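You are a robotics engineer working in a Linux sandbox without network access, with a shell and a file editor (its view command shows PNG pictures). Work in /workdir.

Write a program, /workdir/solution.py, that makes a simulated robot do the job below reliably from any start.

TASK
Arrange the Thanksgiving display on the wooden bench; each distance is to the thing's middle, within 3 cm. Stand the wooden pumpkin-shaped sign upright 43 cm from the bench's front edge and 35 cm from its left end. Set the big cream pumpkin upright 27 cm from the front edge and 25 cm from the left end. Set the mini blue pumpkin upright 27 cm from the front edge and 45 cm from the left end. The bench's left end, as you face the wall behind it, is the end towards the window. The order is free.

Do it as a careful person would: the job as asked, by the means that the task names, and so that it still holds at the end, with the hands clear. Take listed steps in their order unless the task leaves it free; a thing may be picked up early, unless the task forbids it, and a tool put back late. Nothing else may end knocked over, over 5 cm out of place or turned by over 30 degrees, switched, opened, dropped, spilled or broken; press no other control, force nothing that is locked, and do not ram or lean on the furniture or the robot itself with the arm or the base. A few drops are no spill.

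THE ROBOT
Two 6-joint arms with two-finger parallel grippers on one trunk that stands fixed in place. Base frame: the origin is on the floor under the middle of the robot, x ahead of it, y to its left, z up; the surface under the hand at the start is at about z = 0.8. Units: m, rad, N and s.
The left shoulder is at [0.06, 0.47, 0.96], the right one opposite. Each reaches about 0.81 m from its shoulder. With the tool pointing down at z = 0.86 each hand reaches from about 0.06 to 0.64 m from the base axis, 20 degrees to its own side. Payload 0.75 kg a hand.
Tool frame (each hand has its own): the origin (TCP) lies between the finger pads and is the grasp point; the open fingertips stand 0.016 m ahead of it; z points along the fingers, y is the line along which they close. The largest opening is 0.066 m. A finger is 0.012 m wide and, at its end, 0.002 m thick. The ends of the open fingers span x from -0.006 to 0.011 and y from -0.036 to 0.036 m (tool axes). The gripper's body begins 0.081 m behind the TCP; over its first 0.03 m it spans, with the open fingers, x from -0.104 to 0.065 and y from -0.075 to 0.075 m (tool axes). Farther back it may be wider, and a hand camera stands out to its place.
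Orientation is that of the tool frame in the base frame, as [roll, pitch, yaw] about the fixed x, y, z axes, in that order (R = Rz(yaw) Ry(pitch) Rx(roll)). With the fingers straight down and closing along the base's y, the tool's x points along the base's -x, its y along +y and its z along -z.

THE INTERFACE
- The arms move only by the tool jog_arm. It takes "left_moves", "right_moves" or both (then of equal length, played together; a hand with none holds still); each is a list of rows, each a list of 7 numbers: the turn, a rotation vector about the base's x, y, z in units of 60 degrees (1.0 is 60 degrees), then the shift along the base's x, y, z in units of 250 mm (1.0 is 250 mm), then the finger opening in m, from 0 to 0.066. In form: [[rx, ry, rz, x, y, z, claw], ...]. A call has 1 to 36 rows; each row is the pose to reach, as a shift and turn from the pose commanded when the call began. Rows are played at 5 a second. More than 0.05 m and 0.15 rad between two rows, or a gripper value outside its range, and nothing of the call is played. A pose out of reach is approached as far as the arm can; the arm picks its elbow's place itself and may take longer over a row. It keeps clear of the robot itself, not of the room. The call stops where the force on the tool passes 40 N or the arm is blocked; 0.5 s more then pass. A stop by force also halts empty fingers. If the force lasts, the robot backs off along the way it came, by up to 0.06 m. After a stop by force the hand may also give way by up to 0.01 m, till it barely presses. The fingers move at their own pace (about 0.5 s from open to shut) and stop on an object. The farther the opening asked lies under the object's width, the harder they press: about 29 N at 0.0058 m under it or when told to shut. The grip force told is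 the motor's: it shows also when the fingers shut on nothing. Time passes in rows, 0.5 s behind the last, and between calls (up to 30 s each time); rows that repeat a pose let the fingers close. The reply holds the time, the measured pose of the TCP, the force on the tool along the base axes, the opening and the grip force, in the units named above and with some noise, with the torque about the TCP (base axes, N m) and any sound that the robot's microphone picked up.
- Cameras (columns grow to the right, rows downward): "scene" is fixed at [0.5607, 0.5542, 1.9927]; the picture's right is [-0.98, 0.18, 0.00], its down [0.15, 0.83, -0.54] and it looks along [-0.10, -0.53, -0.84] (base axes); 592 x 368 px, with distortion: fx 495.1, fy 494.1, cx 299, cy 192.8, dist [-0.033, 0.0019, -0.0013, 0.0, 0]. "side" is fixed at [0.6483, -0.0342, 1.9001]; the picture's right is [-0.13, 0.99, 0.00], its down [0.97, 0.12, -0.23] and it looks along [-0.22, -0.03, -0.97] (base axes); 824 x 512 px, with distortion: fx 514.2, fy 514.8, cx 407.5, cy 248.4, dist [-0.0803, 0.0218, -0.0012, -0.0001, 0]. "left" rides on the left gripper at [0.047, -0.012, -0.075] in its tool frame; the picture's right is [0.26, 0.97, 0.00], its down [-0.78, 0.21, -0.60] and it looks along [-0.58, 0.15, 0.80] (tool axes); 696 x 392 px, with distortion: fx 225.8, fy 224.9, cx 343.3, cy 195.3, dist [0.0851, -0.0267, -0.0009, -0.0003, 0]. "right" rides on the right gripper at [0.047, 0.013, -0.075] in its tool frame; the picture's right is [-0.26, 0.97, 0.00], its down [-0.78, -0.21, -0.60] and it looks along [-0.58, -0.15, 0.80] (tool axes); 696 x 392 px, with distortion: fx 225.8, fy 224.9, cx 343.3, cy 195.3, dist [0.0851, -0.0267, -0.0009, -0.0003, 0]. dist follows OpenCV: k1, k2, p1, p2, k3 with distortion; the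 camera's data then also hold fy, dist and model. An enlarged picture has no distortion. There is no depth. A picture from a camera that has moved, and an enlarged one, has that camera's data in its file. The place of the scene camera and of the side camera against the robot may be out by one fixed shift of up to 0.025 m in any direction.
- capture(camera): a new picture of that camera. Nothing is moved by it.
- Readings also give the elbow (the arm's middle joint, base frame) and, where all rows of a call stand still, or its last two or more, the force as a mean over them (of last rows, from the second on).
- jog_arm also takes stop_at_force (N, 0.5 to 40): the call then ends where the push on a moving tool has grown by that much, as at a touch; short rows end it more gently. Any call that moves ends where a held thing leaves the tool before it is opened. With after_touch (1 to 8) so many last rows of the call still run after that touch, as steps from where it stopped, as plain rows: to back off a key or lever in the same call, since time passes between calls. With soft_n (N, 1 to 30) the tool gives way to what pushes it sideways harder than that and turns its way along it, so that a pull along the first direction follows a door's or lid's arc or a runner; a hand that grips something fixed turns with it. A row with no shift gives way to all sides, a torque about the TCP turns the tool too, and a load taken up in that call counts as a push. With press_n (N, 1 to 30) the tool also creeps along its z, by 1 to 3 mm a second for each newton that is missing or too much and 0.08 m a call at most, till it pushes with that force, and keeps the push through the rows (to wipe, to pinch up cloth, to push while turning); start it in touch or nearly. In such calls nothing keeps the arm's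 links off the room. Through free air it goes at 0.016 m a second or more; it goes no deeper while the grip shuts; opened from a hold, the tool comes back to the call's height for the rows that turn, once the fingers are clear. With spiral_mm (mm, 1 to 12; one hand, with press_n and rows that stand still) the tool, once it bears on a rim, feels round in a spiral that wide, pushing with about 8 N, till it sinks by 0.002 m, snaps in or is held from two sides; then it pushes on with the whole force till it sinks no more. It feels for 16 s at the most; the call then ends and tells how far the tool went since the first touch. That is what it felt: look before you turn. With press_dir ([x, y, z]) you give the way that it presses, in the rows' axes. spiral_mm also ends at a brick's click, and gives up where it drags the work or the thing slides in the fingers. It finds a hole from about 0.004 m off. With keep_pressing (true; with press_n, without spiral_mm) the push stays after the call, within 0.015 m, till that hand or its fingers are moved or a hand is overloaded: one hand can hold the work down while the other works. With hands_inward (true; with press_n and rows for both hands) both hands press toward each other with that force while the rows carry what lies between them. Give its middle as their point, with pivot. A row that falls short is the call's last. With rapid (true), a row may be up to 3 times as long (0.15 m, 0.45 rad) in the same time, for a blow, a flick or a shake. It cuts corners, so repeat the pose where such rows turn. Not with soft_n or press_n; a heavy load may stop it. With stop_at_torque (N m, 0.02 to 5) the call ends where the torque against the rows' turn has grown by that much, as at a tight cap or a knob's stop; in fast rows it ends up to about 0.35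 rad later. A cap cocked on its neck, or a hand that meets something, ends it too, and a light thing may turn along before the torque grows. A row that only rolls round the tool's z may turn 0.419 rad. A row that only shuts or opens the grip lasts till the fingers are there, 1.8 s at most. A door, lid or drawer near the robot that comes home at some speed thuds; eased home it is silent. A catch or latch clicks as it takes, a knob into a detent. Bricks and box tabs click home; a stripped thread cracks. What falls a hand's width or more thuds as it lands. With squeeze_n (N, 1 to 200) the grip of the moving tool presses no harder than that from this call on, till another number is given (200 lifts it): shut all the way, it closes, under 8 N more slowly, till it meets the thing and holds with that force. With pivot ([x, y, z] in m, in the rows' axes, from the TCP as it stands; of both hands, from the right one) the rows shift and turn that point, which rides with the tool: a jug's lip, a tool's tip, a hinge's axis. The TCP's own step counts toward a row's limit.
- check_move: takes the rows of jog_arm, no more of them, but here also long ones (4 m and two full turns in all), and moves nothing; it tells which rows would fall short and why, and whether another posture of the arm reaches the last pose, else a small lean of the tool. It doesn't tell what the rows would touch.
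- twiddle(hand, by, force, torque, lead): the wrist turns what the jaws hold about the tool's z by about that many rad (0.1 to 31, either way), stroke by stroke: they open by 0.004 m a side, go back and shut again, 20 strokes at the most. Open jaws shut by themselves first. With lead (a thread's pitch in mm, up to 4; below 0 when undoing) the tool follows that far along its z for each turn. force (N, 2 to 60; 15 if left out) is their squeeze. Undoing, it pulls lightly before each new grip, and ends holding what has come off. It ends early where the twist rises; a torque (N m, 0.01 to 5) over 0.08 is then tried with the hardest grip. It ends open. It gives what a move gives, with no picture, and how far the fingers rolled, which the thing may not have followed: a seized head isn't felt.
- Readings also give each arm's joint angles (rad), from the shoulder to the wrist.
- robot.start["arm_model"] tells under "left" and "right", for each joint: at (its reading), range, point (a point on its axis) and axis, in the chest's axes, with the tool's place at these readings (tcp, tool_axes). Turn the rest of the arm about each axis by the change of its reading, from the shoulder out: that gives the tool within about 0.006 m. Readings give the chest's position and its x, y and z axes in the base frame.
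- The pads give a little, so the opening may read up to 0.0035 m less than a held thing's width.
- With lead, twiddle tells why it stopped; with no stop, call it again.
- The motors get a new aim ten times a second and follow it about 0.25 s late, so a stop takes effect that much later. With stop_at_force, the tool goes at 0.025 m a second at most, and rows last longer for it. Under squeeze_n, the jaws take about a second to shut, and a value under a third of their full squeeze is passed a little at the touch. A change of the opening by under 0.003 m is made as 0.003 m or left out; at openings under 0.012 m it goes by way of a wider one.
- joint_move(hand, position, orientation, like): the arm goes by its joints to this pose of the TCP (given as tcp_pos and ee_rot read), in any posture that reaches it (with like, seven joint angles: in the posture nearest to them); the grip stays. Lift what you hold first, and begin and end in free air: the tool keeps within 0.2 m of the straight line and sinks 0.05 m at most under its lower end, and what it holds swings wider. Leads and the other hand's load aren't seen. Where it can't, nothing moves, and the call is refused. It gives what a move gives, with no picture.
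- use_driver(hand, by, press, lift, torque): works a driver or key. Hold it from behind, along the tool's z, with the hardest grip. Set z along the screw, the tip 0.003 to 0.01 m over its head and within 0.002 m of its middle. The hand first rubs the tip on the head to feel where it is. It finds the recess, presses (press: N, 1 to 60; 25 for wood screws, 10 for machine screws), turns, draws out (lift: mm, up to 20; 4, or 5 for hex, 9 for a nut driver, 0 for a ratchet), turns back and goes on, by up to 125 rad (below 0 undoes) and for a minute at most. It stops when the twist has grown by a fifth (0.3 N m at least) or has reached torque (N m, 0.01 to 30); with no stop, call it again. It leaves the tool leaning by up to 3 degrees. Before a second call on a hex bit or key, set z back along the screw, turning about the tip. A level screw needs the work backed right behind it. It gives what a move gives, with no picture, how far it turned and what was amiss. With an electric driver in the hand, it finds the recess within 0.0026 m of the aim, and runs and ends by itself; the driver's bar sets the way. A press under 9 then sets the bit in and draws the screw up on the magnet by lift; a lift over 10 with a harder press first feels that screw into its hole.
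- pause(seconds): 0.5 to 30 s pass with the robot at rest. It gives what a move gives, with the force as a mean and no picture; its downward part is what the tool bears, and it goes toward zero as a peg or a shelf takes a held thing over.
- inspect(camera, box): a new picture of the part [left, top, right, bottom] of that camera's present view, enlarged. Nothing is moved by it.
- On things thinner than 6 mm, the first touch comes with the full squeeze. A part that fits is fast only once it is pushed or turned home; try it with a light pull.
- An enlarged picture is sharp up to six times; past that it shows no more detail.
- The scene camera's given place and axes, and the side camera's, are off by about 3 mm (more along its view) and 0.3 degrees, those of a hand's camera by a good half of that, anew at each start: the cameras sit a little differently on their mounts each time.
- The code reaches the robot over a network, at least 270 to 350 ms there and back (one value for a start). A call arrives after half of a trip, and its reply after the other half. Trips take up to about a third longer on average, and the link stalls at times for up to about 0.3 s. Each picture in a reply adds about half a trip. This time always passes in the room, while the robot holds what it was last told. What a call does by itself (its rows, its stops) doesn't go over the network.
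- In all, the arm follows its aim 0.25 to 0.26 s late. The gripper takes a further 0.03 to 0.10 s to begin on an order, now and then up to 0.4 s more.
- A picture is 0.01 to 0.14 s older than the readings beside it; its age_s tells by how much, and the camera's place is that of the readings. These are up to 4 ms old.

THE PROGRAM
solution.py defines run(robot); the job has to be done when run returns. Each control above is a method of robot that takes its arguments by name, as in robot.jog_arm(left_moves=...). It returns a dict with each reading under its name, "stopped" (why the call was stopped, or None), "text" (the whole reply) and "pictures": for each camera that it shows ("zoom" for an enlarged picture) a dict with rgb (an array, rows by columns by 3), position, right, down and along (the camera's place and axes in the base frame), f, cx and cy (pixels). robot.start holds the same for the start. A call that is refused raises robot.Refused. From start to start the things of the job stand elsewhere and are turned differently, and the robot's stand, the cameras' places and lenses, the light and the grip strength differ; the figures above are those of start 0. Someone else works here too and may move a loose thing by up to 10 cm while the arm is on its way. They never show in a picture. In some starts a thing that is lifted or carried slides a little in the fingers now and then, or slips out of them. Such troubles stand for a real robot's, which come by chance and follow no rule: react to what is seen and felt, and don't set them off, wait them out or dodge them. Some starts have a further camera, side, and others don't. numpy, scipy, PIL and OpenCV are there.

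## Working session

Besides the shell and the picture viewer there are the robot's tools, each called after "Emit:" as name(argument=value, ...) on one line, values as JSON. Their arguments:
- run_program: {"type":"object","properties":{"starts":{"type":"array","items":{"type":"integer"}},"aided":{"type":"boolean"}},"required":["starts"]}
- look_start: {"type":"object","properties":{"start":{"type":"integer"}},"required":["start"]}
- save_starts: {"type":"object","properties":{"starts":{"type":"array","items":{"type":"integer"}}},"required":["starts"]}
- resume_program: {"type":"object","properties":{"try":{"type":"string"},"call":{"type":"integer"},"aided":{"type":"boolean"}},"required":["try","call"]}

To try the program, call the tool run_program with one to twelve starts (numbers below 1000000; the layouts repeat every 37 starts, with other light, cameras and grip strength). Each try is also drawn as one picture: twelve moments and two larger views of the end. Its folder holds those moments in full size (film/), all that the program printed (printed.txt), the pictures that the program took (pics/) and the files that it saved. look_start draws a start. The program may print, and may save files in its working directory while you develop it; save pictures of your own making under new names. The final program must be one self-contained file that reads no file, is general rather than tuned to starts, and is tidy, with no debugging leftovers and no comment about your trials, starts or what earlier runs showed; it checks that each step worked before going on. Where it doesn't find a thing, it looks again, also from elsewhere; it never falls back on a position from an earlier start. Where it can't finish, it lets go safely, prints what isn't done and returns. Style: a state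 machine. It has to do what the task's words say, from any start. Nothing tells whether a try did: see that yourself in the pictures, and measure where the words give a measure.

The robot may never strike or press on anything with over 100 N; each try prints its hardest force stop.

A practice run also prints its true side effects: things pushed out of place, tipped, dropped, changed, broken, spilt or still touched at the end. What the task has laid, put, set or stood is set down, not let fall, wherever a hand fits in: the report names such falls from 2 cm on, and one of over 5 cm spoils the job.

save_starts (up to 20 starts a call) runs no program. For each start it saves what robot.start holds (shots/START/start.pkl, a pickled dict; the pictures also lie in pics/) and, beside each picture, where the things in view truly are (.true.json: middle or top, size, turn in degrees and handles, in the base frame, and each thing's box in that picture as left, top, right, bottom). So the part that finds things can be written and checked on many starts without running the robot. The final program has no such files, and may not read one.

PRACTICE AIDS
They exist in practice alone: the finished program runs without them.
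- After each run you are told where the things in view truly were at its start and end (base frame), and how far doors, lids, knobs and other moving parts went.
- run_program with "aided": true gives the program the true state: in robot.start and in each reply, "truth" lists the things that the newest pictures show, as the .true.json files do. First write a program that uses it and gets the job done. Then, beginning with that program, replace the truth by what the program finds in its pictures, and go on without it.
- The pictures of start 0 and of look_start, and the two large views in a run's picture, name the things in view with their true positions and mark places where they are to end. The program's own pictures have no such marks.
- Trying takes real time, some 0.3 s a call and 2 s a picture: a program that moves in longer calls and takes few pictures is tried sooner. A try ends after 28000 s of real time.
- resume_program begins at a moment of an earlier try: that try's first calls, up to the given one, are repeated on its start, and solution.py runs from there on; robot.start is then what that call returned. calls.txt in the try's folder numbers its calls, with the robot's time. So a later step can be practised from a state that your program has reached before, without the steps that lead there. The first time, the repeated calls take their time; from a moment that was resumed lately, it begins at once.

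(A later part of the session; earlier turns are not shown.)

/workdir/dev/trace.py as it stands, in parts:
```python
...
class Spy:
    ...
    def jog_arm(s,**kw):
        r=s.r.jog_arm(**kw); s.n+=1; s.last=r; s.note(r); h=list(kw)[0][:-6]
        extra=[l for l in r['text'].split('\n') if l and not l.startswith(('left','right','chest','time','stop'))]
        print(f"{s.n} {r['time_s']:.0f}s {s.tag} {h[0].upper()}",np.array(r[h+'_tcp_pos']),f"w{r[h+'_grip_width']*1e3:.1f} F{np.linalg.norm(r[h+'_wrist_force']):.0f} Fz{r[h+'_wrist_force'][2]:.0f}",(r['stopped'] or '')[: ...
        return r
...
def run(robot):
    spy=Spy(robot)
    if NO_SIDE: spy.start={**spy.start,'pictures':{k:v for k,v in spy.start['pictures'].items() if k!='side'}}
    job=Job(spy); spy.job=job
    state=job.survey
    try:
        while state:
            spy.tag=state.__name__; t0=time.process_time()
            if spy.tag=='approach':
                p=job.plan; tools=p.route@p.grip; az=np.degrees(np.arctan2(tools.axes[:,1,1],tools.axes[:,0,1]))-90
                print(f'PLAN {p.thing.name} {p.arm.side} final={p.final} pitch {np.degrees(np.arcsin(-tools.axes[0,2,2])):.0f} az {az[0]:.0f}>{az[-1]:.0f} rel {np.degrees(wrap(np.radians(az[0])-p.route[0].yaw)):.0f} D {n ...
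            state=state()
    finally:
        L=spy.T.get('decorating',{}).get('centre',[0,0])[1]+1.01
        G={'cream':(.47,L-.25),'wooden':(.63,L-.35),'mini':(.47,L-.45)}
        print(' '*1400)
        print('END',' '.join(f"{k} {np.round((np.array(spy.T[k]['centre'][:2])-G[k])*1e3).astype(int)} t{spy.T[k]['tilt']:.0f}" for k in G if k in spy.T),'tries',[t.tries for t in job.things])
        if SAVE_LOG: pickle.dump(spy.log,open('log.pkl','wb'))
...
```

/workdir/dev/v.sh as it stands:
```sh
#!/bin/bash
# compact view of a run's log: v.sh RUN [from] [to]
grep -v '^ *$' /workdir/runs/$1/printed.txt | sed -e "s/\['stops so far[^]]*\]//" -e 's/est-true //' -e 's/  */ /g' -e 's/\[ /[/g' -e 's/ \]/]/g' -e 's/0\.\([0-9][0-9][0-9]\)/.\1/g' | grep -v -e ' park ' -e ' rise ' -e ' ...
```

Emit:
run_program(starts=[1,3,4,5,6,7,8,9], aided=true)

```text
start 1: the program ran to its end; ended at 408 s after 246 calls; force stops 0; side effects: none; picture: runs/014_start1/film.png
truly, at the start (base frame, m): wooden pumpkin sign middle [0.637, -0.164, 0.922], turned 0.0 degrees; decorating bench middle [0.666, -0.54, 0.4], turned 0.0 degrees; cream pumpkin middle [0.321, 0.02, 0.856], turned -36.0 degrees; mini pumpkin middle [0.34, -0.174, 0.83], turned 137.0 degrees; tall foam gourd middle [0.35, -0.9, 0.869], turned 0.0 degrees; tall foam gourd middle [0.35, -1.051, 0.869], turned 0.0 degrees; left bench drawer middle [0.407, 0.073, 0.669], slid to 0.0 (shut 0.0, open 0.36); fabric maple leaf middle [0.515, -0.963, 0.8], its own corners [[0.556, -0.949, 0.8], [0.478, -0.939, 0.8], [0.469, -0.983, 0.8], [0.554, -0.994, 0.8]], 100% lying open
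truly, at the end (base frame, m): wooden pumpkin sign middle [0.632, 0.113, 0.922], turned 13.0 degrees; decorating bench middle [0.666, -0.54, 0.4], turned 0.0 degrees; cream pumpkin middle [0.47, 0.222, 0.856], turned -27.0 degrees; mini pumpkin middle [0.473, 0.021, 0.83], turned 170.0 degrees; tall foam gourd middle [0.35, -0.9, 0.869], turned 0.0 degrees
truly, parts that move: left bench drawer slides from 0 (shut) to 360 (open) mm: 0 at the start, 0 to 0 on the way, 0 at the end; lantern door turns from 0 (shut) to 120 (open) degrees: 0 at the start, 0 to 0 on the way, 0 at the end
7 1.4] est-true [-3  7 -8] yaw -167 z 9/17 tilt 0/6 grip [ 0  0 25]
232 375s set_down R [0.484 0.007 0.828] w54.1 F2 Fz-1    [mini [0.473 0.02  0.842] y167 t6]
233 377s set_down R [0.484 0.009 0.824] w54.1 F1 Fz0    [mini [0.473 0.021 0.838] y167 t6]
234 380s set_down R [0.483 0.009 0.817] w52.7 F4 Fz-1    [mini [0.471 0.02  0.834] y170 t7]
235 382s set_down R [0.482 0.009 0.814] w52.7 F8 Fz0    [mini [0.469 0.02  0.831] y170 t7]
236 384s set_down R [0.485 0.011 0.812] w52.7 F3 Fz3    [mini [0.473 0.022 0.83 ] y170 t3]
     load 0.45 0.16 E [-14  19   0] [1.4 1.7 1.4] est-true [-2  8 -9] yaw -170 z -9/0 tilt 1/3 grip [ 0  0 22]
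240 387s set_down R [0.484 0.01  0.812] w52.7 F6 Fz-1   
241 391s release R [0.484 0.009 0.812] w64.3 F4 Fz1    [mini [0.473 0.021 0.83 ] y170 t0]
242 395s withdraw R [ 0.44  -0.024  0.892] w64.3 F4 Fz-2   
243 400s rise R [ 0.419 -0.052  1.101] w64.3 F11 Fz-8   
244 407s park R [ 0.3   -0.557  1.105] w64.3 F10 Fz-8   
     look False c  [2 5 0] yaw 1 | w  [2 4 0] yaw -1 | m  [2 7 0] yaw -169
                                                                                                                                                                                                                                                                                                                                                                                                                                                                                                                                                                                                                                                                                                                                                                                                                                                                                                                                                                                                                                                                                                                                                                                                                                                                                                                                                                                                                                                        
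END cream [0 2] t0 wooden [ 2 -7] t1 mini [3 1] t0 tries [1, 2, 1]

start 3: the program ran to its end; ended at 344 s after 206 calls; force stops 0; side effects: none; picture: runs/014_start3/film.png
truly, at the start (base frame, m): wooden pumpkin sign middle [0.434, -0.265, 0.922], turned 0.0 degrees; decorating bench middle [0.666, -0.69, 0.4], turned 0.0 degrees; cream pumpkin middle [0.262, -0.059, 0.856], turned -131.0 degrees; mini pumpkin middle [0.24, -0.221, 0.83], turned -11.0 degrees
truly, at the end (base frame, m): wooden pumpkin sign middle [0.626, -0.039, 0.922], turned 59.0 degrees; decorating bench middle [0.666, -0.69, 0.4], turned 0.0 degrees; cream pumpkin middle [0.468, 0.072, 0.856], turned -132.0 degrees; mini pumpkin middle [0.47, -0.126, 0.83], turned -41.0 degrees
 -3 28]
190 314s carry R [ 0.469 -0.138  0.84 ] w56.0 F6 Fz-2    [mini [ 0.469 -0.128  0.84 ] y-41 t1]
     load 0.61 0.57 E [ 9  4 -3] [-0.2 -0.9 -0.3] est-true [11 -4 -2] yaw -24 z 8/10 tilt 0/1 grip [-1 -3 28]
194 318s set_down R [ 0.468 -0.139  0.833] w55.6 F4 Fz-3    [mini [ 0.469 -0.129  0.833] y-41 t1]
195 320s set_down R [ 0.469 -0.137  0.829] w55.6 F11 Fz-1    [mini [ 0.47  -0.128  0.83 ] y-41 t2]
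196 322s set_down R [ 0.471 -0.135  0.83 ] w55.6 F5 Fz3    [mini [ 0.471 -0.126  0.83 ] y-41 t2]
     load 0.61 0.60 E [10  5 -4] [-0.2 -0.9 -0.3] est-true [12 -3 -2] yaw -24 z -2/0 tilt 1/2 grip [-1 -3 28]
200 325s set_down R [ 0.47  -0.136  0.829] w55.6 F2 Fz-1   
201 329s release R [ 0.468 -0.137  0.829] w64.8 F2 Fz-1    [mini [ 0.47  -0.126  0.83 ] y-41 t0]
202 333s withdraw R [ 0.457 -0.161  0.924] w64.8 F13 Fz2   
203 337s rise R [ 0.432 -0.179  1.101] w64.8 F9 Fz-6   
204 343s park R [ 0.299 -0.558  1.104] w64.8 F4 Fz-2   
     look False c  [11 -3  0] yaw -1 | w  [10 -2  0] yaw -0 | m  [11 -4  0] yaw -24
                                                                                                                                                                                                                                                                                                                                                                                                                                                                                                                                                                                                                                                                                                                                                                                                                                                                                                                                                                                                                                                                                                                                                                                                                                                                                                                                                                                                                                                        
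END cream [-2  2] t0 wooden [-4 -9] t1 mini [0 4] t0 tries [1, 1, 1]

start 4: the program ran to its end; ended at 1002 s after 509 calls; force stops 0; side effects: none; picture: runs/014_start4/film.png
truly, at the start (base frame, m): wooden pumpkin sign middle [0.645, -0.406, 0.922], turned 0.0 degrees; decorating bench middle [0.666, -0.69, 0.4], turned 0.0 degrees; cream pumpkin middle [0.306, -0.209, 0.856], turned -110.0 degrees; mini pumpkin middle [0.325, -0.414, 0.83], turned 42.0 degrees; left bench drawer middle [0.407, -0.077, 0.669], slid to 0.0 (shut 0.0, open 0.36)
truly, at the end (base frame, m): wooden pumpkin sign middle [0.634, -0.035, 0.922], turned 58.0 degrees; decorating bench middle [0.666, -0.69, 0.4], turned 0.0 degrees; cream pumpkin middle [0.466, 0.075, 0.856], turned -142.0 degrees; mini pumpkin middle [0.47, -0.121, 0.83], turned 9.0 degrees
truly, parts that move: left bench drawer slides from 0 (shut) to 360 (open) mm: 0 at the start, 0 to 0 on the way, 0 at the end; lantern door turns from 0 (shut) to 120 (open) degrees: 0 at the start, 0 to 0 on the way, 0 at the end; middle bench drawer slides from 0 (shut) to 360 (open) mm: 0 at the start, 0 to 0 on the way, 0 at the end
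9 -1] yaw -72 z 15/16 tilt 0/1 grip [ 1  0 29]
493 973s carry R [ 0.469 -0.125  0.838] w54.1 F3 Fz-2    [mini [ 0.468 -0.124  0.84 ] y10 t1]
     load 0.60 0.42 E [-7 -9  0] [-0.4  0.5  0.3] est-true [-7 -9 -1] yaw -73 z 9/10 tilt 0/1 grip [ 1  0 29]
497 976s set_down R [ 0.468 -0.124  0.832] w54.1 F1 Fz-1    [mini [ 0.468 -0.123  0.834] y10 t1]
498 979s set_down R [ 0.469 -0.126  0.827] w54.1 F1 Fz-0    [mini [ 0.468 -0.125  0.83 ] y10 t1]
499 981s set_down R [ 0.471 -0.122  0.827] w54.1 F7 Fz2    [mini [ 0.471 -0.121  0.83 ] y9 t1]
     load 0.56 0.45 E [-6 -8 -1] [-0.4  0.5  0.3] est-true [-6 -9 -2] yaw -73 z -2/0 tilt 1/1 grip [ 1  0 29]
503 984s set_down R [ 0.471 -0.123  0.827] w54.1 F4 Fz-3   
504 987s release R [ 0.47  -0.124  0.827] w66.0 F3 Fz-3   
505 991s withdraw R [ 0.447 -0.159  0.915] w66.0 F4 Fz-2   
506 995s rise R [ 0.447 -0.158  1.1  ] w66.0 F3 Fz-3   
507 1002s park R [ 0.298 -0.558  1.102] w66.0 F3 Fz-2   
     look False c  [-6 -6  0] yaw 1 | w  [-25   1   0] yaw 180 | m  [-6 -8  0] yaw -73
                                                                                                                                                                                                                                                                                                                                                                                                                                                                                                                                                                                                                                                                                                                                                                                                                                                                                                                                                                                                                                                                                                                                                                                                                                                                                                                                                                                                                           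                             
END cream [-4  5] t0 wooden [ 4 -5] t1 mini [0 9] t0 tries [2, 16, 6]

start 5: the program ran to its end; ended at 377 s after 229 calls; force stops 1, the hardest at 40 N; side effects: none; picture: runs/014_start5/film.png
truly, at the start (base frame, m): wooden pumpkin sign middle [0.626, -0.424, 0.922], turned 0.0 degrees; decorating bench middle [0.666, -0.69, 0.4], turned 0.0 degrees; cream pumpkin middle [0.371, -0.227, 0.856], turned 88.0 degrees; mini pumpkin middle [0.392, -0.44, 0.83], turned -110.0 degrees
truly, at the end (base frame, m): wooden pumpkin sign middle [0.624, -0.04, 0.922], turned 57.0 degrees; decorating bench middle [0.666, -0.69, 0.4], turned 0.0 degrees; cream pumpkin middle [0.469, 0.075, 0.856], turned 142.0 degrees; mini pumpkin middle [0.471, -0.128, 0.83], turned -126.0 degrees
truly, parts that move: lantern door turns from 0 (shut) to 120 (open) degrees: 0 at the start, 0 to 0 on the way, 0 at the end
  0 28]
213 346s carry R [ 0.472 -0.127  0.838] w55.2 F5 Fz-3    [mini [ 0.471 -0.129  0.839] y-126 t4]
     load 0.57 0.49 E [-4  7  0] [ 1.1 -0.1  0.1] est-true [-3  8  0] yaw 76 z 10/10 tilt 0/4 grip [ 0  0 28]
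217 350s set_down R [ 0.47  -0.128  0.83 ] w55.2 F3 Fz-2    [mini [ 0.469 -0.13   0.832] y-126 t4]
218 352s set_down R [ 0.474 -0.125  0.829] w55.2 F2 Fz0    [mini [ 0.474 -0.126  0.831] y-125 t3]
219 354s set_down R [ 0.475 -0.125  0.829] w55.2 F2 Fz2   
     load 0.57 0.52 E [-5  7  0] [ 1.1 -0.1  0.1] est-true [-4  9  1] yaw 75 z 1/0 tilt 1/3 grip [ 0  0 28]
223 357s set_down R [ 0.474 -0.126  0.829] w55.2 F3 Fz-2    [mini [ 0.473 -0.128  0.83 ] y-125 t3]
224 361s release R [ 0.472 -0.128  0.828] w66.0 F7 Fz0    [mini [ 0.471 -0.128  0.83 ] y-126 t0]
225 365s withdraw R [ 0.453 -0.161  0.918] w66.0 F6 Fz-0   
226 369s rise R [ 0.453 -0.162  1.099] w66.0 F3 Fz-2   
227 375s park R [ 0.299 -0.558  1.104] w66.0 F6 Fz-5   
     look False c  [-3  7  0] yaw -3 | w  [-3  7  0] yaw 0 | m  [-2  6  0] yaw 76
                                                                                                                                                                                                                                                                                                                                                                                                                                                                                                                                                                                                                                                                                                                                                                                                                                                                                                                                                                                                                                                                                                                                                                                                                                                                                                                                                                                                                                                        
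END cream [-1  5] t0 wooden [ -6 -10] t1 mini [1 2] t0 tries [1, 1, 1]

start 6: the program ran to its end; ended at 424 s after 248 calls; force stops 0; side effects: none; picture: runs/014_start6/film.png
truly, at the start (base frame, m): wooden pumpkin sign middle [0.614, -0.25, 0.922], turned 0.0 degrees; decorating bench middle [0.666, -0.59, 0.4], turned 0.0 degrees; cream pumpkin middle [0.309, -0.044, 0.856], turned 36.0 degrees; mini pumpkin middle [0.327, -0.228, 0.83], turned 117.0 degrees; tall foam gourd middle [0.35, -0.95, 0.869], turned 0.0 degrees; tall foam gourd middle [0.35, -1.101, 0.869], turned 0.0 degrees; fabric maple leaf middle [0.515, -1.013, 0.8], its own corners [[0.556, -0.999, 0.8], [0.478, -0.989, 0.8], [0.469, -1.033, 0.8], [0.554, -1.044, 0.8]], 100% lying open
truly, at the end (base frame, m): wooden pumpkin sign middle [0.625, 0.065, 0.922], turned 13.0 degrees; decorating bench middle [0.666, -0.59, 0.4], turned 0.0 degrees; cream pumpkin middle [0.47, 0.171, 0.856], turned 39.0 degrees; mini pumpkin middle [0.471, -0.025, 0.83], turned 103.0 degrees; middle bench drawer middle [0.407, -0.59, 0.669], slid to 0.0 (shut 0.0, open 0.36)
truly, parts that move: middle bench drawer slides from 0 (shut) to 360 (open) mm: 0 at the start, 0 to 0 on the way, 0 at the end; lantern door turns from 0 (shut) to 120 (open) degrees: 0 at the start, 0 to 0 on the way, 0 at the end
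9 -7  1] yaw -148 z 13/12 tilt 0/1 grip [-2  1 30]
232 392s carry R [ 0.471 -0.023  0.836] w55.5 F1 Fz-1    [mini [ 0.468 -0.026  0.838] y103 t1]
     load 0.57 0.03 E [ 3 -9  3] [-0.1 -0.3 -0.2] est-true [ 9 -8  1] yaw -148 z 10/9 tilt 0/1 grip [-3  1 30]
236 396s set_down R [ 0.47  -0.022  0.83 ] w55.5 F5 Fz-1    [mini [ 0.467 -0.026  0.832] y103 t0]
237 398s set_down R [ 0.472 -0.022  0.828] w55.5 F6 Fz1    [mini [ 0.468 -0.026  0.83 ] y103 t1]
238 400s set_down R [ 0.474 -0.02   0.828] w55.5 F9 Fz5    [mini [ 0.471 -0.024  0.83 ] y103 t1]
     load 0.55 0.05 E [ 3 -9  3] [-0.1 -0.3 -0.2] est-true [ 9 -7  1] yaw -148 z 1/0 tilt 1/1 grip [-3  1 30]
242 403s set_down R [ 0.474 -0.021  0.827] w55.5 F8 Fz-2   
243 408s release R [ 0.474 -0.021  0.828] w63.6 F3 Fz0   
244 412s withdraw R [ 0.458 -0.075  0.907] w63.6 F3 Fz-2   
245 416s rise R [ 0.437 -0.089  1.103] w63.6 F4 Fz-4   
246 423s park R [ 0.299 -0.561  1.101] w63.6 F1 Fz0   
     look False c  [ 7 -5  0] yaw 3 | w  [ 8 -4  0] yaw -0 | m  [ 7 -6  0] yaw -148
                                                                                                                                                                                                                                                                                                                                                                                                                                                                                                                                                                                                                                                                                                                                                                                                                                                                                                                                                                                                                                                                                                                                                                                                                                                                                                                                                                                                                        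                                
END cream [0 1] t0 wooden [-5 -5] t1 mini [1 5] t0 tries [1, 2, 1]

start 7: the program ran to its end; ended at 1514 s after 931 calls; force stops 7, the hardest at 40 N; side effects: none; picture: runs/014_start7/film.png
truly, at the start (base frame, m): wooden pumpkin sign middle [0.589, -0.39, 0.922], turned 0.0 degrees; decorating bench middle [0.666, -0.69, 0.4], turned 0.0 degrees; cream pumpkin middle [0.369, -0.18, 0.856], turned 27.0 degrees; mini pumpkin middle [0.346, -0.396, 0.83], turned 138.0 degrees
truly, at the end (base frame, m): wooden pumpkin sign middle [0.628, -0.04, 0.922], turned 55.0 degrees; decorating bench middle [0.666, -0.69, 0.4], turned 0.0 degrees; cream pumpkin middle [0.467, 0.073, 0.856], turned 32.0 degrees; mini pumpkin middle [0.468, -0.128, 0.83], turned 115.0 degrees
truly, parts that move: lantern door turns from 0 (shut) to 120 (open) degrees: 0 at the start, 0 to 0 on the way, 0 at the end
 0.467 -0.126  0.836] w55.5 F14 Fz-2    [mini [ 0.468 -0.128  0.837] y116 t1]
     load 0.58 0.00 E [ -1 -11   1] [-0.7  0.3 -0.2] est-true [  0 -10   0] yaw -167 z 8/8 tilt 0/1 grip [-1  0 29]
919 1488s set_down R [ 0.467 -0.124  0.831] w55.5 F4 Fz-1    [mini [ 0.467 -0.126  0.832] y116 t1]
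920 1490s set_down R [ 0.469 -0.126  0.828] w55.5 F10 Fz-1    [mini [ 0.469 -0.128  0.83 ] y115 t0]
921 1492s set_down R [ 0.47  -0.125  0.828] w55.5 F8 Fz4    [mini [ 0.471 -0.127  0.83 ] y116 t0]
     load 0.58 0.00 E [ -1 -11   1] [-0.7  0.3 -0.2] est-true [ 0 -9  0] yaw -166 z 0/0 tilt 1/0 grip [-1  0 29]
925 1495s set_down R [ 0.468 -0.126  0.828] w55.4 F2 Fz-2    [mini [ 0.468 -0.128  0.83 ] y115 t0]
926 1498s release R [ 0.467 -0.127  0.828] w65.9 F4 Fz-1   
927 1503s withdraw R [ 0.454 -0.15   0.924] w65.9 F8 Fz1   
928 1507s rise R [ 0.426 -0.171  1.1  ] w65.9 F15 Fz-10   
929 1512s park R [ 0.301 -0.557  1.103] w65.9 F2 Fz2   
     look False c  [ 0 -9  0] yaw 1 | w  [ 0 -9  0] yaw -0 | m  [  0 -10   0] yaw -166
                                                                                                                                                                                                                                                                                                                                                                                                                                                                                                                                                                                                                                                                                                                                                                                                                                                                                                                                                                                                                                                                                                                                                                                                                                                                                                                                                                                                                                                        
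END cream [-3  3] t0 wooden [ -2 -10] t1 mini [-2  2] t0 tries [4, 10, 4]

start 8: the program ran to its end; ended at 618 s after 345 calls; force stops 0; side effects: none; picture: runs/014_start8/film.png
truly, at the start (base frame, m): wooden pumpkin sign middle [0.445, -0.18, 0.922], turned 0.0 degrees; decorating bench middle [0.666, -0.64, 0.4], turned 0.0 degrees; cream pumpkin middle [0.286, -0.011, 0.856], turned -4.0 degrees; mini pumpkin middle [0.249, -0.168, 0.83], turned 152.0 degrees; left bench drawer middle [0.407, -0.027, 0.669], slid to 0.0 (shut 0.0, open 0.36)
truly, at the end (base frame, m): wooden pumpkin sign middle [0.628, 0.016, 0.922], turned 14.0 degrees; decorating bench middle [0.666, -0.64, 0.4], turned 0.0 degrees; cream pumpkin middle [0.471, 0.12, 0.856], turned -3.0 degrees; mini pumpkin middle [0.473, -0.082, 0.83], turned 162.0 degrees
truly, parts that move: left bench drawer slides from 0 (shut) to 360 (open) mm: 0 at the start, 0 to 0 on the way, 0 at the end
0.66 0.00 E [-4 12  3] [1.  0.2 0.5] est-true [-2  8 -1] yaw 179 z 13/14 tilt 0/1 grip [-1  0 29]
329 586s carry R [ 0.474 -0.086  0.834] w56.3 F2 Fz-1    [mini [ 0.472 -0.082  0.84 ] y162 t1]
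     load 0.66 0.00 E [-4 12  3] [1.  0.2 0.5] est-true [-1  9 -1] yaw 178 z 9/10 tilt 0/1 grip [-1  0 29]
333 590s set_down R [ 0.475 -0.088  0.828] w56.3 F6 Fz-0    [mini [ 0.473 -0.083  0.834] y161 t1]
334 592s set_down R [ 0.475 -0.085  0.824] w56.3 F12 Fz-2    [mini [ 0.473 -0.081  0.83 ] y162 t1]
335 594s set_down R [ 0.475 -0.085  0.824] w56.3 F4 Fz4   
     load 0.65 0.00 E [-4 12  3] [0.9 0.2 0.5] est-true [-1  8 -1] yaw 178 z -1/0 tilt 1/1 grip [-1 -1 29]
339 597s set_down R [ 0.474 -0.086  0.824] w56.3 F8 Fz-1   
340 602s release R [ 0.474 -0.086  0.824] w65.0 F3 Fz-0   
341 606s withdraw R [ 0.432 -0.085  0.911] w65.0 F5 Fz-4   
342 610s rise R [ 0.4   -0.128  1.102] w65.0 F7 Fz4   
343 616s park R [ 0.299 -0.56   1.103] w65.0 F3 Fz-1   
     look False c  [1 7 0] yaw 3 | w  [1 6 0] yaw -0 | m  [-1  8  0] yaw 178
                                                                                                                                                                                                                                                                                                                                                                                                                                                                                                                                                                                                                                                                                                                                                                                                                                                                                                                                                                                                                                                                                                                                                                                                                                                                                                                                                                                                                                                        
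END cream [1 0] t0 wooden [-2 -4] t1 mini [ 3 -2] t0 tries [2, 5, 1]

start 9: the program ran to its end; ended at 282 s after 156 calls; force stops 0; side effects: none; picture: runs/014_start9/film.png
truly, at the start (base frame, m): wooden pumpkin sign middle [0.565, -0.149, 0.922], turned 0.0 degrees; decorating bench middle [0.666, -0.69, 0.4], turned 0.0 degrees; cream pumpkin middle [0.364, 0.002, 0.856], turned -104.0 degrees; mini pumpkin middle [0.346, -0.147, 0.83], turned 90.0 degrees; tall foam gourd middle [0.35, -1.05, 0.869], turned 0.0 degrees
truly, at the end (base frame, m): wooden pumpkin sign middle [0.631, -0.036, 0.922], turned 39.0 degrees; decorating bench middle [0.666, -0.69, 0.4], turned 0.0 degrees; cream pumpkin middle [0.457, 0.062, 0.856], turned -112.0 degrees; mini pumpkin middle [0.471, -0.128, 0.83], turned 92.0 degrees
0 252s carry R [ 0.474 -0.134  0.836] w54.4 F4 Fz-2    [mini [ 0.469 -0.129  0.84 ] y92 t1]
     load 0.63 0.06 E [-15  -1   1] [-0.2  0.3 -0. ] est-true [-10  -5  -1] yaw -122 z 9/10 tilt 0/1 grip [ 1 -1 28]
144 256s set_down R [ 0.475 -0.135  0.83 ] w54.4 F2 Fz-0    [mini [ 0.469 -0.129  0.834] y92 t1]
145 258s set_down R [ 0.475 -0.134  0.826] w54.4 F4 Fz0    [mini [ 0.47  -0.129  0.83 ] y92 t1]
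146 260s set_down R [ 0.477 -0.133  0.826] w54.4 F4 Fz3    [mini [ 0.472 -0.128  0.83 ] y92 t2]
     load 0.60 0.05 E [-15  -1   1] [-0.2  0.3 -0. ] est-true [-11  -5   0] yaw -122 z -0/0 tilt 1/2 grip [ 1 -1 27]
150 263s set_down R [ 0.476 -0.134  0.826] w54.4 F3 Fz-2   
151 266s release R [ 0.474 -0.135  0.825] w63.3 F5 Fz-2    [mini [ 0.471 -0.128  0.83 ] y92 t0]
152 271s withdraw R [ 0.42  -0.135  0.907] w63.3 F6 Fz-3   
153 275s rise R [ 0.421 -0.134  1.099] w63.3 F3 Fz-2   
154 281s park R [ 0.299 -0.558  1.104] w63.3 F3 Fz-2   
     look False c  [-7 -4  0] yaw -6 | w  [-6 -4  0] yaw -0 | m  [-6 -6  0] yaw -122
                                                                                                                                                                                                                                                                                                                                                                                                                                                                                                                                                                                                                                                                                                                                                                                                                                                                                                                                                                                                                                                                                                                                                                                                                                                                                                                                                                                                                                                        
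END cream [-13  -8] t0 wooden [ 1 -6] t1 mini [1 2] t0 tries [1, 1, 1]
```

```bash
cd /workdir; sed -i "s/print(' '\*1400)/print(' '*2500)/" dev/trace.py; python3 dev/sum.py 014 | cut -c1-190
```

```text
014_start1 ['END cream [0 2] t0 wooden [ 2 -7] t1 mini [3 1] t0 tries [1, 2, 1]'] ['407s']
    cream left fin 63 az -126>-116 rel -180 D 0.500 yaw 64 w7 F19  z 7..19 dz -2..2 tilt 4/1 sup 0.31 0.51 
    wooden right RELAY 32 az 20>20 rel 20 D 0.521 yaw -0 w22 F18  z 5..18 dz -2..0 tilt 4/2 sup 0.40 0.62 
    wooden left fin 32 az -34>-19 rel -33 D 0.524 yaw 14 w22 F24  z 7..20 dz 0..2 tilt 2/1 sup 0.55 0.43 
    mini right fin 54 az 10>40 rel 10 D 0.530 yaw 30 w53 F11  z 12..23 dz -9..0 tilt 6/3 sup 0.45 0.06 
014_start3 ['END cream [-2  2] t0 wooden [-4 -9] t1 mini [0 4] t0 tries [1, 1, 1]'] ['343s']
    cream left fin 63 az -43>-43 rel 0 D 0.511 yaw -43 w12 F16  z 9..23 dz -2..0 tilt 2/1 sup 0.54 0.44 
    wooden right fin 26 az -31>29 rel -31 D 0.555 yaw 60 w16 F22  z 2..15 dz -1..6 tilt 5/3 sup 0.42 0.35 
    mini right fin 72 az 90>55 rel 90 D 0.483 yaw -35 w56 F13  z 10..17 dz -2..-1 tilt 2/2 sup 0.61 0.52 
014_start4 ['END cream [-4  5] t0 wooden [ 4 -5] t1 mini [0 9] t0 tries [2, 16, 6]'] ['1002s']
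    cream right RELAY 72 az -203>-228 rel -180 D 0.483 yaw -48 w12 F16  z 12..16 dz -2..0 tilt 1/0 sup 0.56 0.46 
    cream left fin 54 az -47>-52 rel 0 D 0.518 yaw -52 w11 F15  z 11..18 dz -3..-1 tilt 2/0 sup 0.53 0.51 
    wooden right fin 32 az -20>40 rel -20 D 0.556 yaw 60 w22 F33  z 4..19 dz 0..3 tilt 1/1 sup 0.48 0.33  UNSEEN
    mini right fin 63 az 80>60 rel 80 D 0.441 yaw -20  F8   ENDS@approach MOVED
    wooden right fin 20 az 54>54 rel 176 D 0.560 yaw -122  F8   ENDS@approach MOVED UNSEEN
    mini right fin 63 az 80>60 rel 80 D 0.441 yaw -20 w54 F10  z 11..15 dz -1..0 tilt 1/1 sup 0.41 0.42  LEVEL MOVED
    wooden right fin 20 az 54>54 rel 176 D 0.560 yaw -122  F5   ENDS@approach MOVED UNSEEN
    wooden right fin 20 az 54>54 rel 176 D 0.560 yaw -122  F10   ENDS@approach MOVED UNSEEN
    wooden right fin 20 az 54>54 rel 176 D 0.560 yaw -122  F6   ENDS@approach MOVED UNSEEN
    wooden right fin 20 az 54>54 rel 176 D 0.560 yaw -122  F9   ENDS@approach MOVED UNSEEN
    wooden right fin 20 az 54>54 rel 176 D 0.560 yaw -122  F4   ENDS@approach MOVED
    wooden right fin 20 az 54>54 rel 176 D 0.560 yaw -122  F8   ENDS@approach MOVED UNSEEN
    wooden right fin 20 az 54>54 rel 176 D 0.560 yaw -122  F8   ENDS@approach MOVED UNSEEN
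    wooden right fin 20 az 54>54 rel 176 D 0.560 yaw -122  F6   ENDS@approach MOVED UNSEEN
    mini right fin 72 az 62>57 rel 70 D 0.468 yaw -13  F8   ENDS@approach MOVED
    wooden right fin 20 az 54>54 rel 176 D 0.560 yaw -122  F9   ENDS@approach MOVED UNSEEN
    mini right fin 72 az 62>57 rel 70 D 0.468 yaw -13  F7   ENDS@approach MOVED
    wooden right fin 20 az 54>54 rel 176 D 0.560 yaw -122  F9   ENDS@approach MOVED UNSEEN
    mini right fin 72 az 62>57 rel 70 D 0.468 yaw -13  F7   ENDS@approach MOVED
    wooden right fin 20 az 54>54 rel 176 D 0.560 yaw -122  F6   ENDS@approach MOVED
    wooden right fin 20 az 54>54 rel 176 D 0.560 yaw -122  F7   ENDS@approach MOVED
    wooden right fin 20 az 54>54 rel 176 D 0.560 yaw -122  F8   ENDS@approach MOVED
    wooden right fin 20 az 54>54 rel 176 D 0.560 yaw -122  F4   ENDS@approach MOVED UNSEEN
    mini right fin 63 az 82>57 rel 90 D 0.440 yaw -33 w54 F8  z 10..16 dz -2..0 tilt 1/1 sup 0.43 0.38 
014_start5 ['END cream [-1  5] t0 wooden [ -6 -10] t1 mini [1 2] t0 tries [1, 1, 1]'] ['375s']
    cream right fin 45 az -1>49 rel 180 D 0.536 yaw -131 w12 F12  z 9..16 dz -3..0 tilt 4/1 sup 0.48 0.48 
    wooden right fin 32 az -20>35 rel -20 D 0.566 yaw 55 w18 F22  z 0..18 dz -2..1 tilt 6/2 sup 0.45 0.36  LEVEL FORCE
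    mini right fin 63 az 80>60 rel 80 D 0.452 yaw -20 w55 F10  z 10..16 dz -1..1 tilt 4/3 sup 0.48 0.49 
014_start6 ['END cream [0 1] t0 wooden [-5 -5] t1 mini [1 5] t0 tries [1, 2, 1]'] ['423s']
    cream left fin 63 az -53>-48 rel 180 D 0.497 yaw 132 w12 F16  z 10..15 dz -1..2 tilt 2/0 sup 0.45 0.52 
    wooden right RELAY 38 az 7>7 rel 7 D 0.485 yaw -0 w21 F17  z 8..20 dz -1..-1 tilt 2/1 sup 0.43 0.58 
    wooden left fin 26 az -44>-29 rel -42 D 0.540 yaw 13 w22 F15  z 5..21 dz -1..1 tilt 3/1 sup 0.61 0.47 
    mini right fin 54 az 90>75 rel 90 D 0.503 yaw -15 w56 F9  z 9..14 dz 0..1 tilt 1/1 sup 0.51 0.03 
014_start7 ['END cream [-3  3] t0 wooden [ -2 -10] t1 mini [-2  2] t0 tries [4, 10, 4]'] ['1512s']
    cream right RELAY 72 az -61>-36 rel -170 D 0.505 yaw 134  F5   ENDS@approach MOVED
    cream right RELAY 63 az -248>-248 rel 0 D 0.514 yaw 112 w19 F16  z 1..13 dz 0..4 tilt 1/0 sup 0.52 0.39 
    cream left fin 63 az -70>-65 rel -180 D 0.498 yaw 115 w0 F19  z 2..12 dz 0..1 tilt 1/1 sup 0.39 0.38  ENDS@carry MOVED SLIP
    cream left fin 63 az -62>-57 rel -180 D 0.494 yaw 123 w12 F17  z 10..16 dz 0..1 tilt 1/0 sup 0.47 0.37 
    wooden right fin 32 az -20>35 rel -20 D 0.559 yaw 55 w22 F29  z 4..14 dz 0..6 tilt 3/1 sup 0.53 0.40  UNSEEN
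    mini right fin 72 az 70>65 rel 70 D 0.476 yaw -5 w57 F9  z 9..16 dz -1..2 tilt 2/1 sup 0.59 0.00  LEVEL MOVED
    wooden right fin 20 az 50>55 rel -6 D 0.543 yaw 61 w21 F31  z 0..5 dz -2..1 tilt 2/1 sup 0.51 0.40  LEVEL FORCE
    mini right fin 63 az 75>60 rel 80 D 0.446 yaw -20 w56 F9  z 10..13 dz 0..0 tilt 0/0 sup 0.57 0.36  LEVEL MOVED
    wooden right fin 20 az 25>25 rel 149 D 0.564 yaw -124 w19 F18  z 5..17 dz 0..5 tilt 7/6 sup 0.18 0.14  MOVED UNSEEN
    wooden right fin 20 az 43>53 rel -167 D 0.565 yaw -140 w19 F24  z 0..7 dz 4..7 tilt 3/1 sup 0.33 0.61  LEVEL FORCE
    wooden right fin 20 az 44>49 rel -167 D 0.559 yaw -144 w19 F22  z 0..2 dz 2..4 tilt 4/1 sup 0.37 0.61  LEVEL FORCE
    wooden right fin 20 az 53>53 rel -158 D 0.565 yaw -149 w21 F27  z -1..3 dz 3..4 tilt 5/5 sup 0.30 0.12  LEVEL MOVED FORCE
    wooden right fin 26 az 49>49 rel -6 D 0.550 yaw 56 w22 F33  z 0..7 dz -5..-1 tilt 2/2 sup 0.62 0.37  LEVEL FORCE
    wooden right fin 26 az 50>50 rel -6 D 0.550 yaw 56 w22 F14  z 6..28 dz -4..0 tilt 2/1 sup 0.59 0.41 
    mini right fin 63 az 75>65 rel 80 D 0.449 yaw -15 w55 F10  z 10..13 dz 0..1 tilt 0/0 sup 0.58 0.00  LEVEL MOVED
    wooden right fin 20 az 51>51 rel 176 D 0.561 yaw -125 w22 F17  z 1..3 dz -2..0 tilt 2/1 sup 0.22 0.69  LEVEL FORCE
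    wooden right fin 26 az 49>54 rel -6 D 0.554 yaw 60 w21 F29  z 1..16 dz -2..1 tilt 2/1 sup 0.59 0.43  LEVEL FORCE
    mini right fin 72 az 74>59 rel 80 D 0.473 yaw -21 w55 F15  z 8..14 dz 0..1 tilt 1/0 sup 0.57 0.00 
014_start8 ['END cream [1 0] t0 wooden [-2 -4] t1 mini [ 3 -2] t0 tries [2, 5, 1]'] ['616s']
    cream left fin 63 az -101>-91 rel -180 D 0.495 yaw 89  F8   ENDS@align MOVED AHEADFAIL
    cream left fin 63 az -95>-90 rel -180 D 0.507 yaw 90 w12 F16  z 12..22 dz -5..0 tilt 1/0 sup 0.43 0.45 
    wooden right RELAY 44 az 8>8 rel 8 D 0.483 yaw -0 w0 F14  z 5..13 dz -2..-2 tilt 2/1 sup 0.42 0.63  ENDS@carry MOVED SLIP
    wooden right RELAY 44 az 6>6 rel 8 D 0.488 yaw -2 w0 F10  z 5..5 dz -2..-2 tilt 2/2 sup 0.39 0.58  ENDS@lift MOVED SLIP
    wooden right RELAY 44 az 1>1 rel 8 D 0.494 yaw -7 w22 F18  z 10..16 dz -2..-2 tilt 2/0 sup 0.40 0.57 
    wooden left fin 26 az -50>-30 rel -42 D 0.561 yaw 13 w0 F15  z 5..5 dz -2..-2 tilt 4/4 sup 0.58 0.63  ENDS@lift MOVED SLIP
    wooden left fin 26 az -50>-30 rel -42 D 0.560 yaw 12 w22 F23  z 6..26 dz -2..-1 tilt 3/2 sup 0.55 0.59 
    mini right fin 63 az -10>0 rel -10 D 0.511 yaw 10 w56 F12  z 10..17 dz -1..0 tilt 1/1 sup 0.65 0.00 
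014_start9 ['END cream [-13  -8] t0 wooden [ 1 -6] t1 mini [1 2] t0 tries [1, 1, 1]'] ['281s']
    cream left fin 63 az -17>-27 rel 0 D 0.509 yaw -27 w0 F17  z 14..14 dz 0..1 tilt 1/0 sup 0.51 0.40  ENDS@carry SLIP
    wooden right fin 32 az -7>33 rel -7 D 0.555 yaw 40 w22 F24  z 11..19 dz -2..1 tilt 1/0 sup 0.57 0.48 
    mini right fin 54 az -0>-0 rel 0 D 0.438 yaw -0 w54 F8  z 10..16 dz -2..1 tilt 2/2 sup 0.60 0.05 
```

```bash
cd /workdir; dev/v.sh 014_start5 | awk '/PLAN wooden/{f=1} /PLAN mini/{f=0} f' | cut -c1-160; echo; dev/v.sh 014_start7 1 900| awk '/PLAN wooden/{c++} c==7' | cut -c1-160 | sed -n '9,22p'; grep -m2 -o 'stopped in row.*' runs/014_start7/calls.txt | cut -c1-400; tail -3 runs/014_start7/calls.txt | cut -c1-300
```

```text
PLAN wooden sign right final=True pitch 32 az -20>35 rel -20 D .566 to [.618 -.017] yaw 55
83 145s approach R [.299 -.559 1.108] w55.4 F3 Fz0 
84 150s approach R [.542 -.384 1.096] w55.4 F4 Fz-1 
87 154s approach R [.543 -.384 1.071] w55.4 F3 Fz0 
 ahead True 0.45 E [-1 7 0] [-2.6 0.2 0.7] [-1 7 0] yaw -0 z -0/0 tilt 0/1 off [-0.4 -7.1 91.4]
91 160s align R [.573 -.401 1.048] w55.4 F6 Fz-5 
 ahead True 0.44 E [0 7 0] [-3.2 0.2 1.] [-1 7 0] yaw -0 z -0/0 tilt 0/1 off [-2.9 1.4 50.4]
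93 163s align R [.596 -.406 1.038] w55.4 F3 Fz-3 
 ahead True 0.45 E [1 7 -1] [-3.6 0.3 1.3] [-1 7 0] yaw -0 z -0/0 tilt 0/1 off [1.9 -0.1 23.4]
95 167s align R [.614 -0.41 1.024] w55.4 F3 Fz-1 
 ahead True 0.48 E [2 7 -1] [-4.1 0.4 1.5] [-1 7 0] yaw -1 z -0/0 tilt 0/1 off [0.7 -1.1 -0.5]
97 170s take R [.614 -0.41 1.025] w21.6 F2 Fz0 
98 173s lift R [.614 -0.41 1.028] w21.6 F5 Fz-4 [wooden [.624 -.425 .924] y0 t1]
 load 0.57 0.61 E [3 5 -1] [-3.8 -0.3 2.2] [-1 7 1] yaw -1 z 4/3 tilt 1/1 grip [-8 0 223]
102 176s lift R [.615 -.408 1.032] w21.6 F8 Fz-8 [wooden [.625 -.423 .929] y0 t1]
 load 0.55 0.61 E [3 5 -1] [-3.7 -0.7 2.4] [-1 7 1] yaw -0 z 8/7 tilt 1/1 grip [-8 -1 223]
106 182s carry R [.604 -0.35 1.038] w21.6 F9 Fz-9 [wooden [.616 -.365 .935] y6 t0]
 load 0.53 0.59 E [3 4 -2] [-3.9 -0.7 3.5] [-1 7 0] yaw 0 z 13/13 tilt 0/0 grip [-8 -1 223]
110 186s carry R [.592 -.294 1.044] w21.6 F7 Fz-6 [wooden [.606 -.306 0.94] y12 t1]
 load 0.50 0.57 E [3 4 -1] [-4.9 -1.7 4.5] [-2 7 1] yaw 1 z 19/18 tilt 0/1 grip [-7 -1 223]
114 192s carry R [.587 -.237 1.037] w21.6 F10 Fz-9 [wooden [.601 -.249 .933] y18 t1]
 load 0.53 0.56 E [3 3 -2] [-4.2 -1.9 4.5] [-1 6 0] yaw 2 z 12/12 tilt 0/1 grip [-7 -1 223]
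118 197s carry R [.585 -.178 1.039] w21.6 F7 Fz-7 [wooden [.601 -.187 .935] y25 t1]
 load 0.56 0.50 E [3 3 -3] [-4.2 -2.5 4.3] [-2 5 -1] yaw 1 z 12/13 tilt 0/1 grip [-7 -2 223]
122 202s carry R [.584 -.126 1.039] w21.6 F15 Fz-10 [wooden [0.6 -.133 .934] y34 t1]
 load 0.64 0.50 E [3 3 -4] [-3.2 -2.9 4.5] [-3 6 -1] yaw 1 z 12/13 tilt 1/1 grip [-7 -1 223]
126 206s carry R [.595 -.074 1.043] w21.6 F20 Fz-10 [wooden [.612 -.079 .937] y43 t1]
 load 0.60 0.47 E [2 4 -5] [-2.8 -3.1 4.6] [-3 5 -2] yaw 1 z 15/16 tilt 0/1 grip [-7 -2 223]
130 212s carry R [.616 -.029 1.044] w18.0 F17 Fz-8 [wooden [.625 -.041 0.93] y51 t6]
 load 0.45 0.44 E [-3 5 -6] [-3.1 -2.6 4.5] [-3 6 -1] yaw 1 z 8/9 tilt 5/6 grip [-6 -2 230]
134 216s carry R [.619 -.025 1.04] w18.0 F7 Fz-7 [wooden [.629 -.029 .926] y55 t3]
 load 0.53 0.38 E [-3 5 -6] [-3. -3.1 4.3] [-4 3 -2] yaw 1 z 3/4 tilt 3/3 grip [-5 -3 231]
138 220s carry R [.623 -.028 1.04] w18.0 F22 Fz-2 
 load 0.51 0.36 E [-3 5 -6] [-3.2 -3.2 4.1] [-3 2 -2] yaw 0 z 3/4 tilt 3/3 grip [-5 -4 232]
142 224s carry R [.622 -.027 1.038] w18.0 F3 Fz-1 stopped in row 6 (right hand): the force on the tool passed its limit at 40 N (the reading [wooden [.632 -.028
 load 0.51 0.37 E [-3 5 -6] [-3.3 -3.3 3.9] [-4 1 -2] yaw 1 z 0/2 tilt 2/2 grip [-5 -4 232]
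146 228s level R [.618 -.033 1.036] w18.0 F4 Fz-4 [wooden [0.63 -.031 .922] y56 t1]
 load 0.52 0.38 E [-3 5 -6] [-3.3 -3.4 3.9] [-5 0 -2] yaw -0 z -2/0 tilt 1/1 grip [-5 -4 232]
150 232s level R [.618 -.034 1.037] w18.0 F9 Fz-6 [wooden [.628 -.032 .923] y56 t2]
 load 0.52 0.39 E [-3 5 -6] [-3.3 -3.4 3.9] [-6 1 -2] yaw -0 z -0/1 tilt 2/2 grip [-5 -4 232]
154 235s level R [.618 -.033 1.038] w18.0 F12 Fz-10 
 load 0.47 0.38 E [-3 5 -6] [-3.4 -3.4 3.8] [-4 1 -2] yaw -1 z 1/2 tilt 2/2 grip [-5 -4 232]
158 240s set_down R [.617 -.033 1.038] w18.0 F20 Fz-5 
159 242s set_down R [.618 -.035 1.038] w18.0 F8 Fz-7 [wooden [.628 -.034 .924] y56 t2]
 load 0.50 0.38 E [-3 5 -6] [-3.4 -3.4 3.7] [-6 1 -2] yaw -0 z 0/2 tilt 2/2 grip [-5 -4 233]
163 245s set_down R [.618 -.035 1.04] w18.0 F19 Fz-11 [wooden [.627 -.036 .925] y56 t3]
164 248s release R [.619 -.034 1.047] w56.2 F13 Fz-3 [wooden [.624 -0.04 .922] y57 t1]
165 252s withdraw R [.556 -.091 1.104] w56.2 F7 Fz0 
 study mini pumpkin 0.80 [-1 7 0] yaw 80 z 0/0 tilt 0/0

 ahead True 0.61 E [-2 -5 -2] [-3.4 -2.9 3.3] [-1 -10 0] yaw -0 z 0/0 tilt 0/1 off [-1.1 0.4 22.6]
615 1023s align R [.611 -.077 1.024] w55.5 F3 Fz-0 
 ahead True 0.60 E [-1 -5 -3] [-3.6 -3. 3.4] [-1 -10 0] yaw -0 z 0/0 tilt 0/1 off [-1.4 2.5 -0.8]
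617 1026s take R [.611 -.076 1.024] w21.8 F2 Fz1 
618 1029s lift R [.611 -.077 1.027] w21.8 F8 Fz-5 [wooden [.627 -.073 .924] y55 t2]
 load 0.64 0.42 E [1 -4 -4] [-3.2 -3.2 4.3] [-2 -9 -1] yaw 0 z 1/2 tilt 1/2 grip [-8 0 222]
622 1033s lift R [0.61 -.073 1.032] w21.8 F12 Fz-4 [wooden [.627 -.069 .929] y56 t1]
 load 0.65 0.40 E [1 -3 -5] [-3.3 -3.4 4.3] [-2 -8 -2] yaw -1 z 5/7 tilt 0/1 grip [-8 -1 222]
626 1036s lift R [.611 -.076 1.033] w21.8 F19 Fz-8 [wooden [.627 -.073 .929] y55 t2]
 load 0.63 0.37 E [1 -3 -5] [-3.3 -3.4 4.3] [-2 -7 -1] yaw -0 z 6/7 tilt 1/2 grip [-8 -1 222]
630 1040s lift R [.611 -.076 1.032] w21.8 F22 Fz-11 
 load 0.64 0.42 E [1 -3 -7] [-3.8 -3.4 4.5] [-2 -8 -3] yaw -0 z 4/7 tilt 1/2 grip [-8 -1 222]
634 1043s carry R [.613 -.086 1.027] w21.8 F13 Fz-3 stopped in row 5 (right hand): the force on the tool passed its limit at 40 N (the reading [wooden [.629 -.0
 load 0.65 0.43 E [1 -3 -7] [-4. -3.5 4.9] [-1 -8 -4] yaw -1 z -2/2 tilt 2/2 grip [-8 -1 222]
929 1512.5 s jog_arm
930 1512.8 s capture
931 1513.3 s capture
```

```bash
cd /workdir; cat > solution.py <<'EOF'
import numpy as np
np.set_printoptions(precision=3,suppress=True,linewidth=200)
def run(robot):
    r=robot.start
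    def show(t,r): print(t,np.array(r['right_tcp_pos']),np.array(r['right_ee_rot']),np.array(r['right_wrist_force']),np.array(r['right_joint angles']),r.get('stopped'),[l for l in r['text'].split('\n') if l and not l.startswith(('left','right','chest','time'))])
    show('0',r)
    for d in [.006]*6+[-.006]*6:
        r=robot.jog_arm(right_moves=[[0,0,0,0,0,d*k/.25,0] for k in (.33,.67,1,1)]); show(d,r)
EOF
```

```text
(no output)
```

Emit:
resume_program(try="014_start5", call=134)

```text
start 5: the program ran to its end; ended at 236 s after 12 calls; force stops 0; side effects: thankful sign is still touched; picture: runs/015_start5/film.png
truly, at the start (base frame, m): wooden pumpkin sign middle [0.626, -0.424, 0.922], turned 0.0 degrees; decorating bench middle [0.666, -0.69, 0.4], turned 0.0 degrees; cream pumpkin middle [0.371, -0.227, 0.856], turned 88.0 degrees; mini pumpkin middle [0.392, -0.44, 0.83], turned -110.0 degrees
truly, at the end (base frame, m): wooden pumpkin sign middle [0.628, -0.03, 0.927], turned 56.0 degrees; decorating bench middle [0.666, -0.69, 0.4], turned 0.0 degrees; cream pumpkin middle [0.469, 0.075, 0.856], turned 142.0 degrees; mini pumpkin middle [0.392, -0.44, 0.83], turned -110.0 degrees; mini pumpkin middle [0.93, -0.189, 0.83], turned 158.0 degrees; speckled sage pumpkin middle [1.01, -0.03, 0.882], turned 0.0 degrees; short battery candle middle [0.91, -0.27, 0.849], turned 0.0 degrees
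truly, parts that move: lantern door turns from 0 (shut) to 120 (open) degrees: 0 at the start, 0 to 0 on the way, 0 at the end
0 [ 0.619 -0.025  1.04 ] [ 2.681  1.023 -2.894] [-1.  -1.1 -7. ] [ 0.639  0.707  0.     0.92   0.276  0.45  -0.049] None []
0.006 [ 0.619 -0.025  1.04 ] [ 2.693  1.016 -2.883] [-14.8 -10.6 -13.7] [ 0.639  0.707  0.     0.913  0.267  0.464 -0.042] None []
0.006 [ 0.619 -0.025  1.047] [ 2.693  1.019 -2.883] [-13.4  -9.8 -13. ] [ 0.639  0.707  0.     0.892  0.257  0.483 -0.031] None []
0.006 [ 0.619 -0.025  1.052] [ 2.695  1.016 -2.882] [-16.  -10.7 -14.3] [ 0.639  0.707  0.     0.876  0.248  0.501 -0.021] None []
0.006 [ 0.62  -0.025  1.062] [ 2.689  1.021 -2.885] [-18.8 -13.6 -14.1] [ 0.639  0.705  0.     0.845  0.237  0.527 -0.009] None []
0.006 [ 0.62  -0.025  1.069] [ 2.691  1.023 -2.887] [-18.2 -13.3 -13.9] [0.639 0.705 0.    0.824 0.225 0.546 0.002] None []
0.006 [ 0.619 -0.025  1.077] [ 2.688  1.024 -2.889] [-21.4 -15.9 -15.2] [0.639 0.705 0.    0.798 0.218 0.567 0.012] None []
-0.006 [ 0.62  -0.025  1.077] [ 2.683  1.033 -2.894] [13.   9.7  1.6] [0.639 0.707 0.    0.799 0.223 0.557 0.005] None []
-0.006 [ 0.62  -0.025  1.07 ] [ 2.683  1.032 -2.894] [10.4  6.8  1.3] [ 0.639  0.707  0.     0.822  0.23   0.538 -0.002] None []
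-0.006 [ 0.621 -0.024  1.064] [ 2.681  1.032 -2.896] [13.4 10.3  1.9] [ 0.639  0.707  0.     0.841  0.239  0.518 -0.01 ] None []
-0.006 [ 0.62  -0.025  1.053] [ 2.69   1.023 -2.887] [17.4 11.7  0.4] [ 0.639  0.707  0.     0.874  0.251  0.494 -0.024] None []
-0.006 [ 0.62  -0.025  1.047] [ 2.688  1.025 -2.889] [15.9 11.5 -0.3] [ 0.639  0.707  0.     0.895  0.26   0.473 -0.035] None []
-0.006 [ 0.62  -0.025  1.042] [ 2.684  1.026 -2.892] [18.  14.2  0. ] [ 0.639  0.707  0.     0.915  0.272  0.452 -0.047] None []
```

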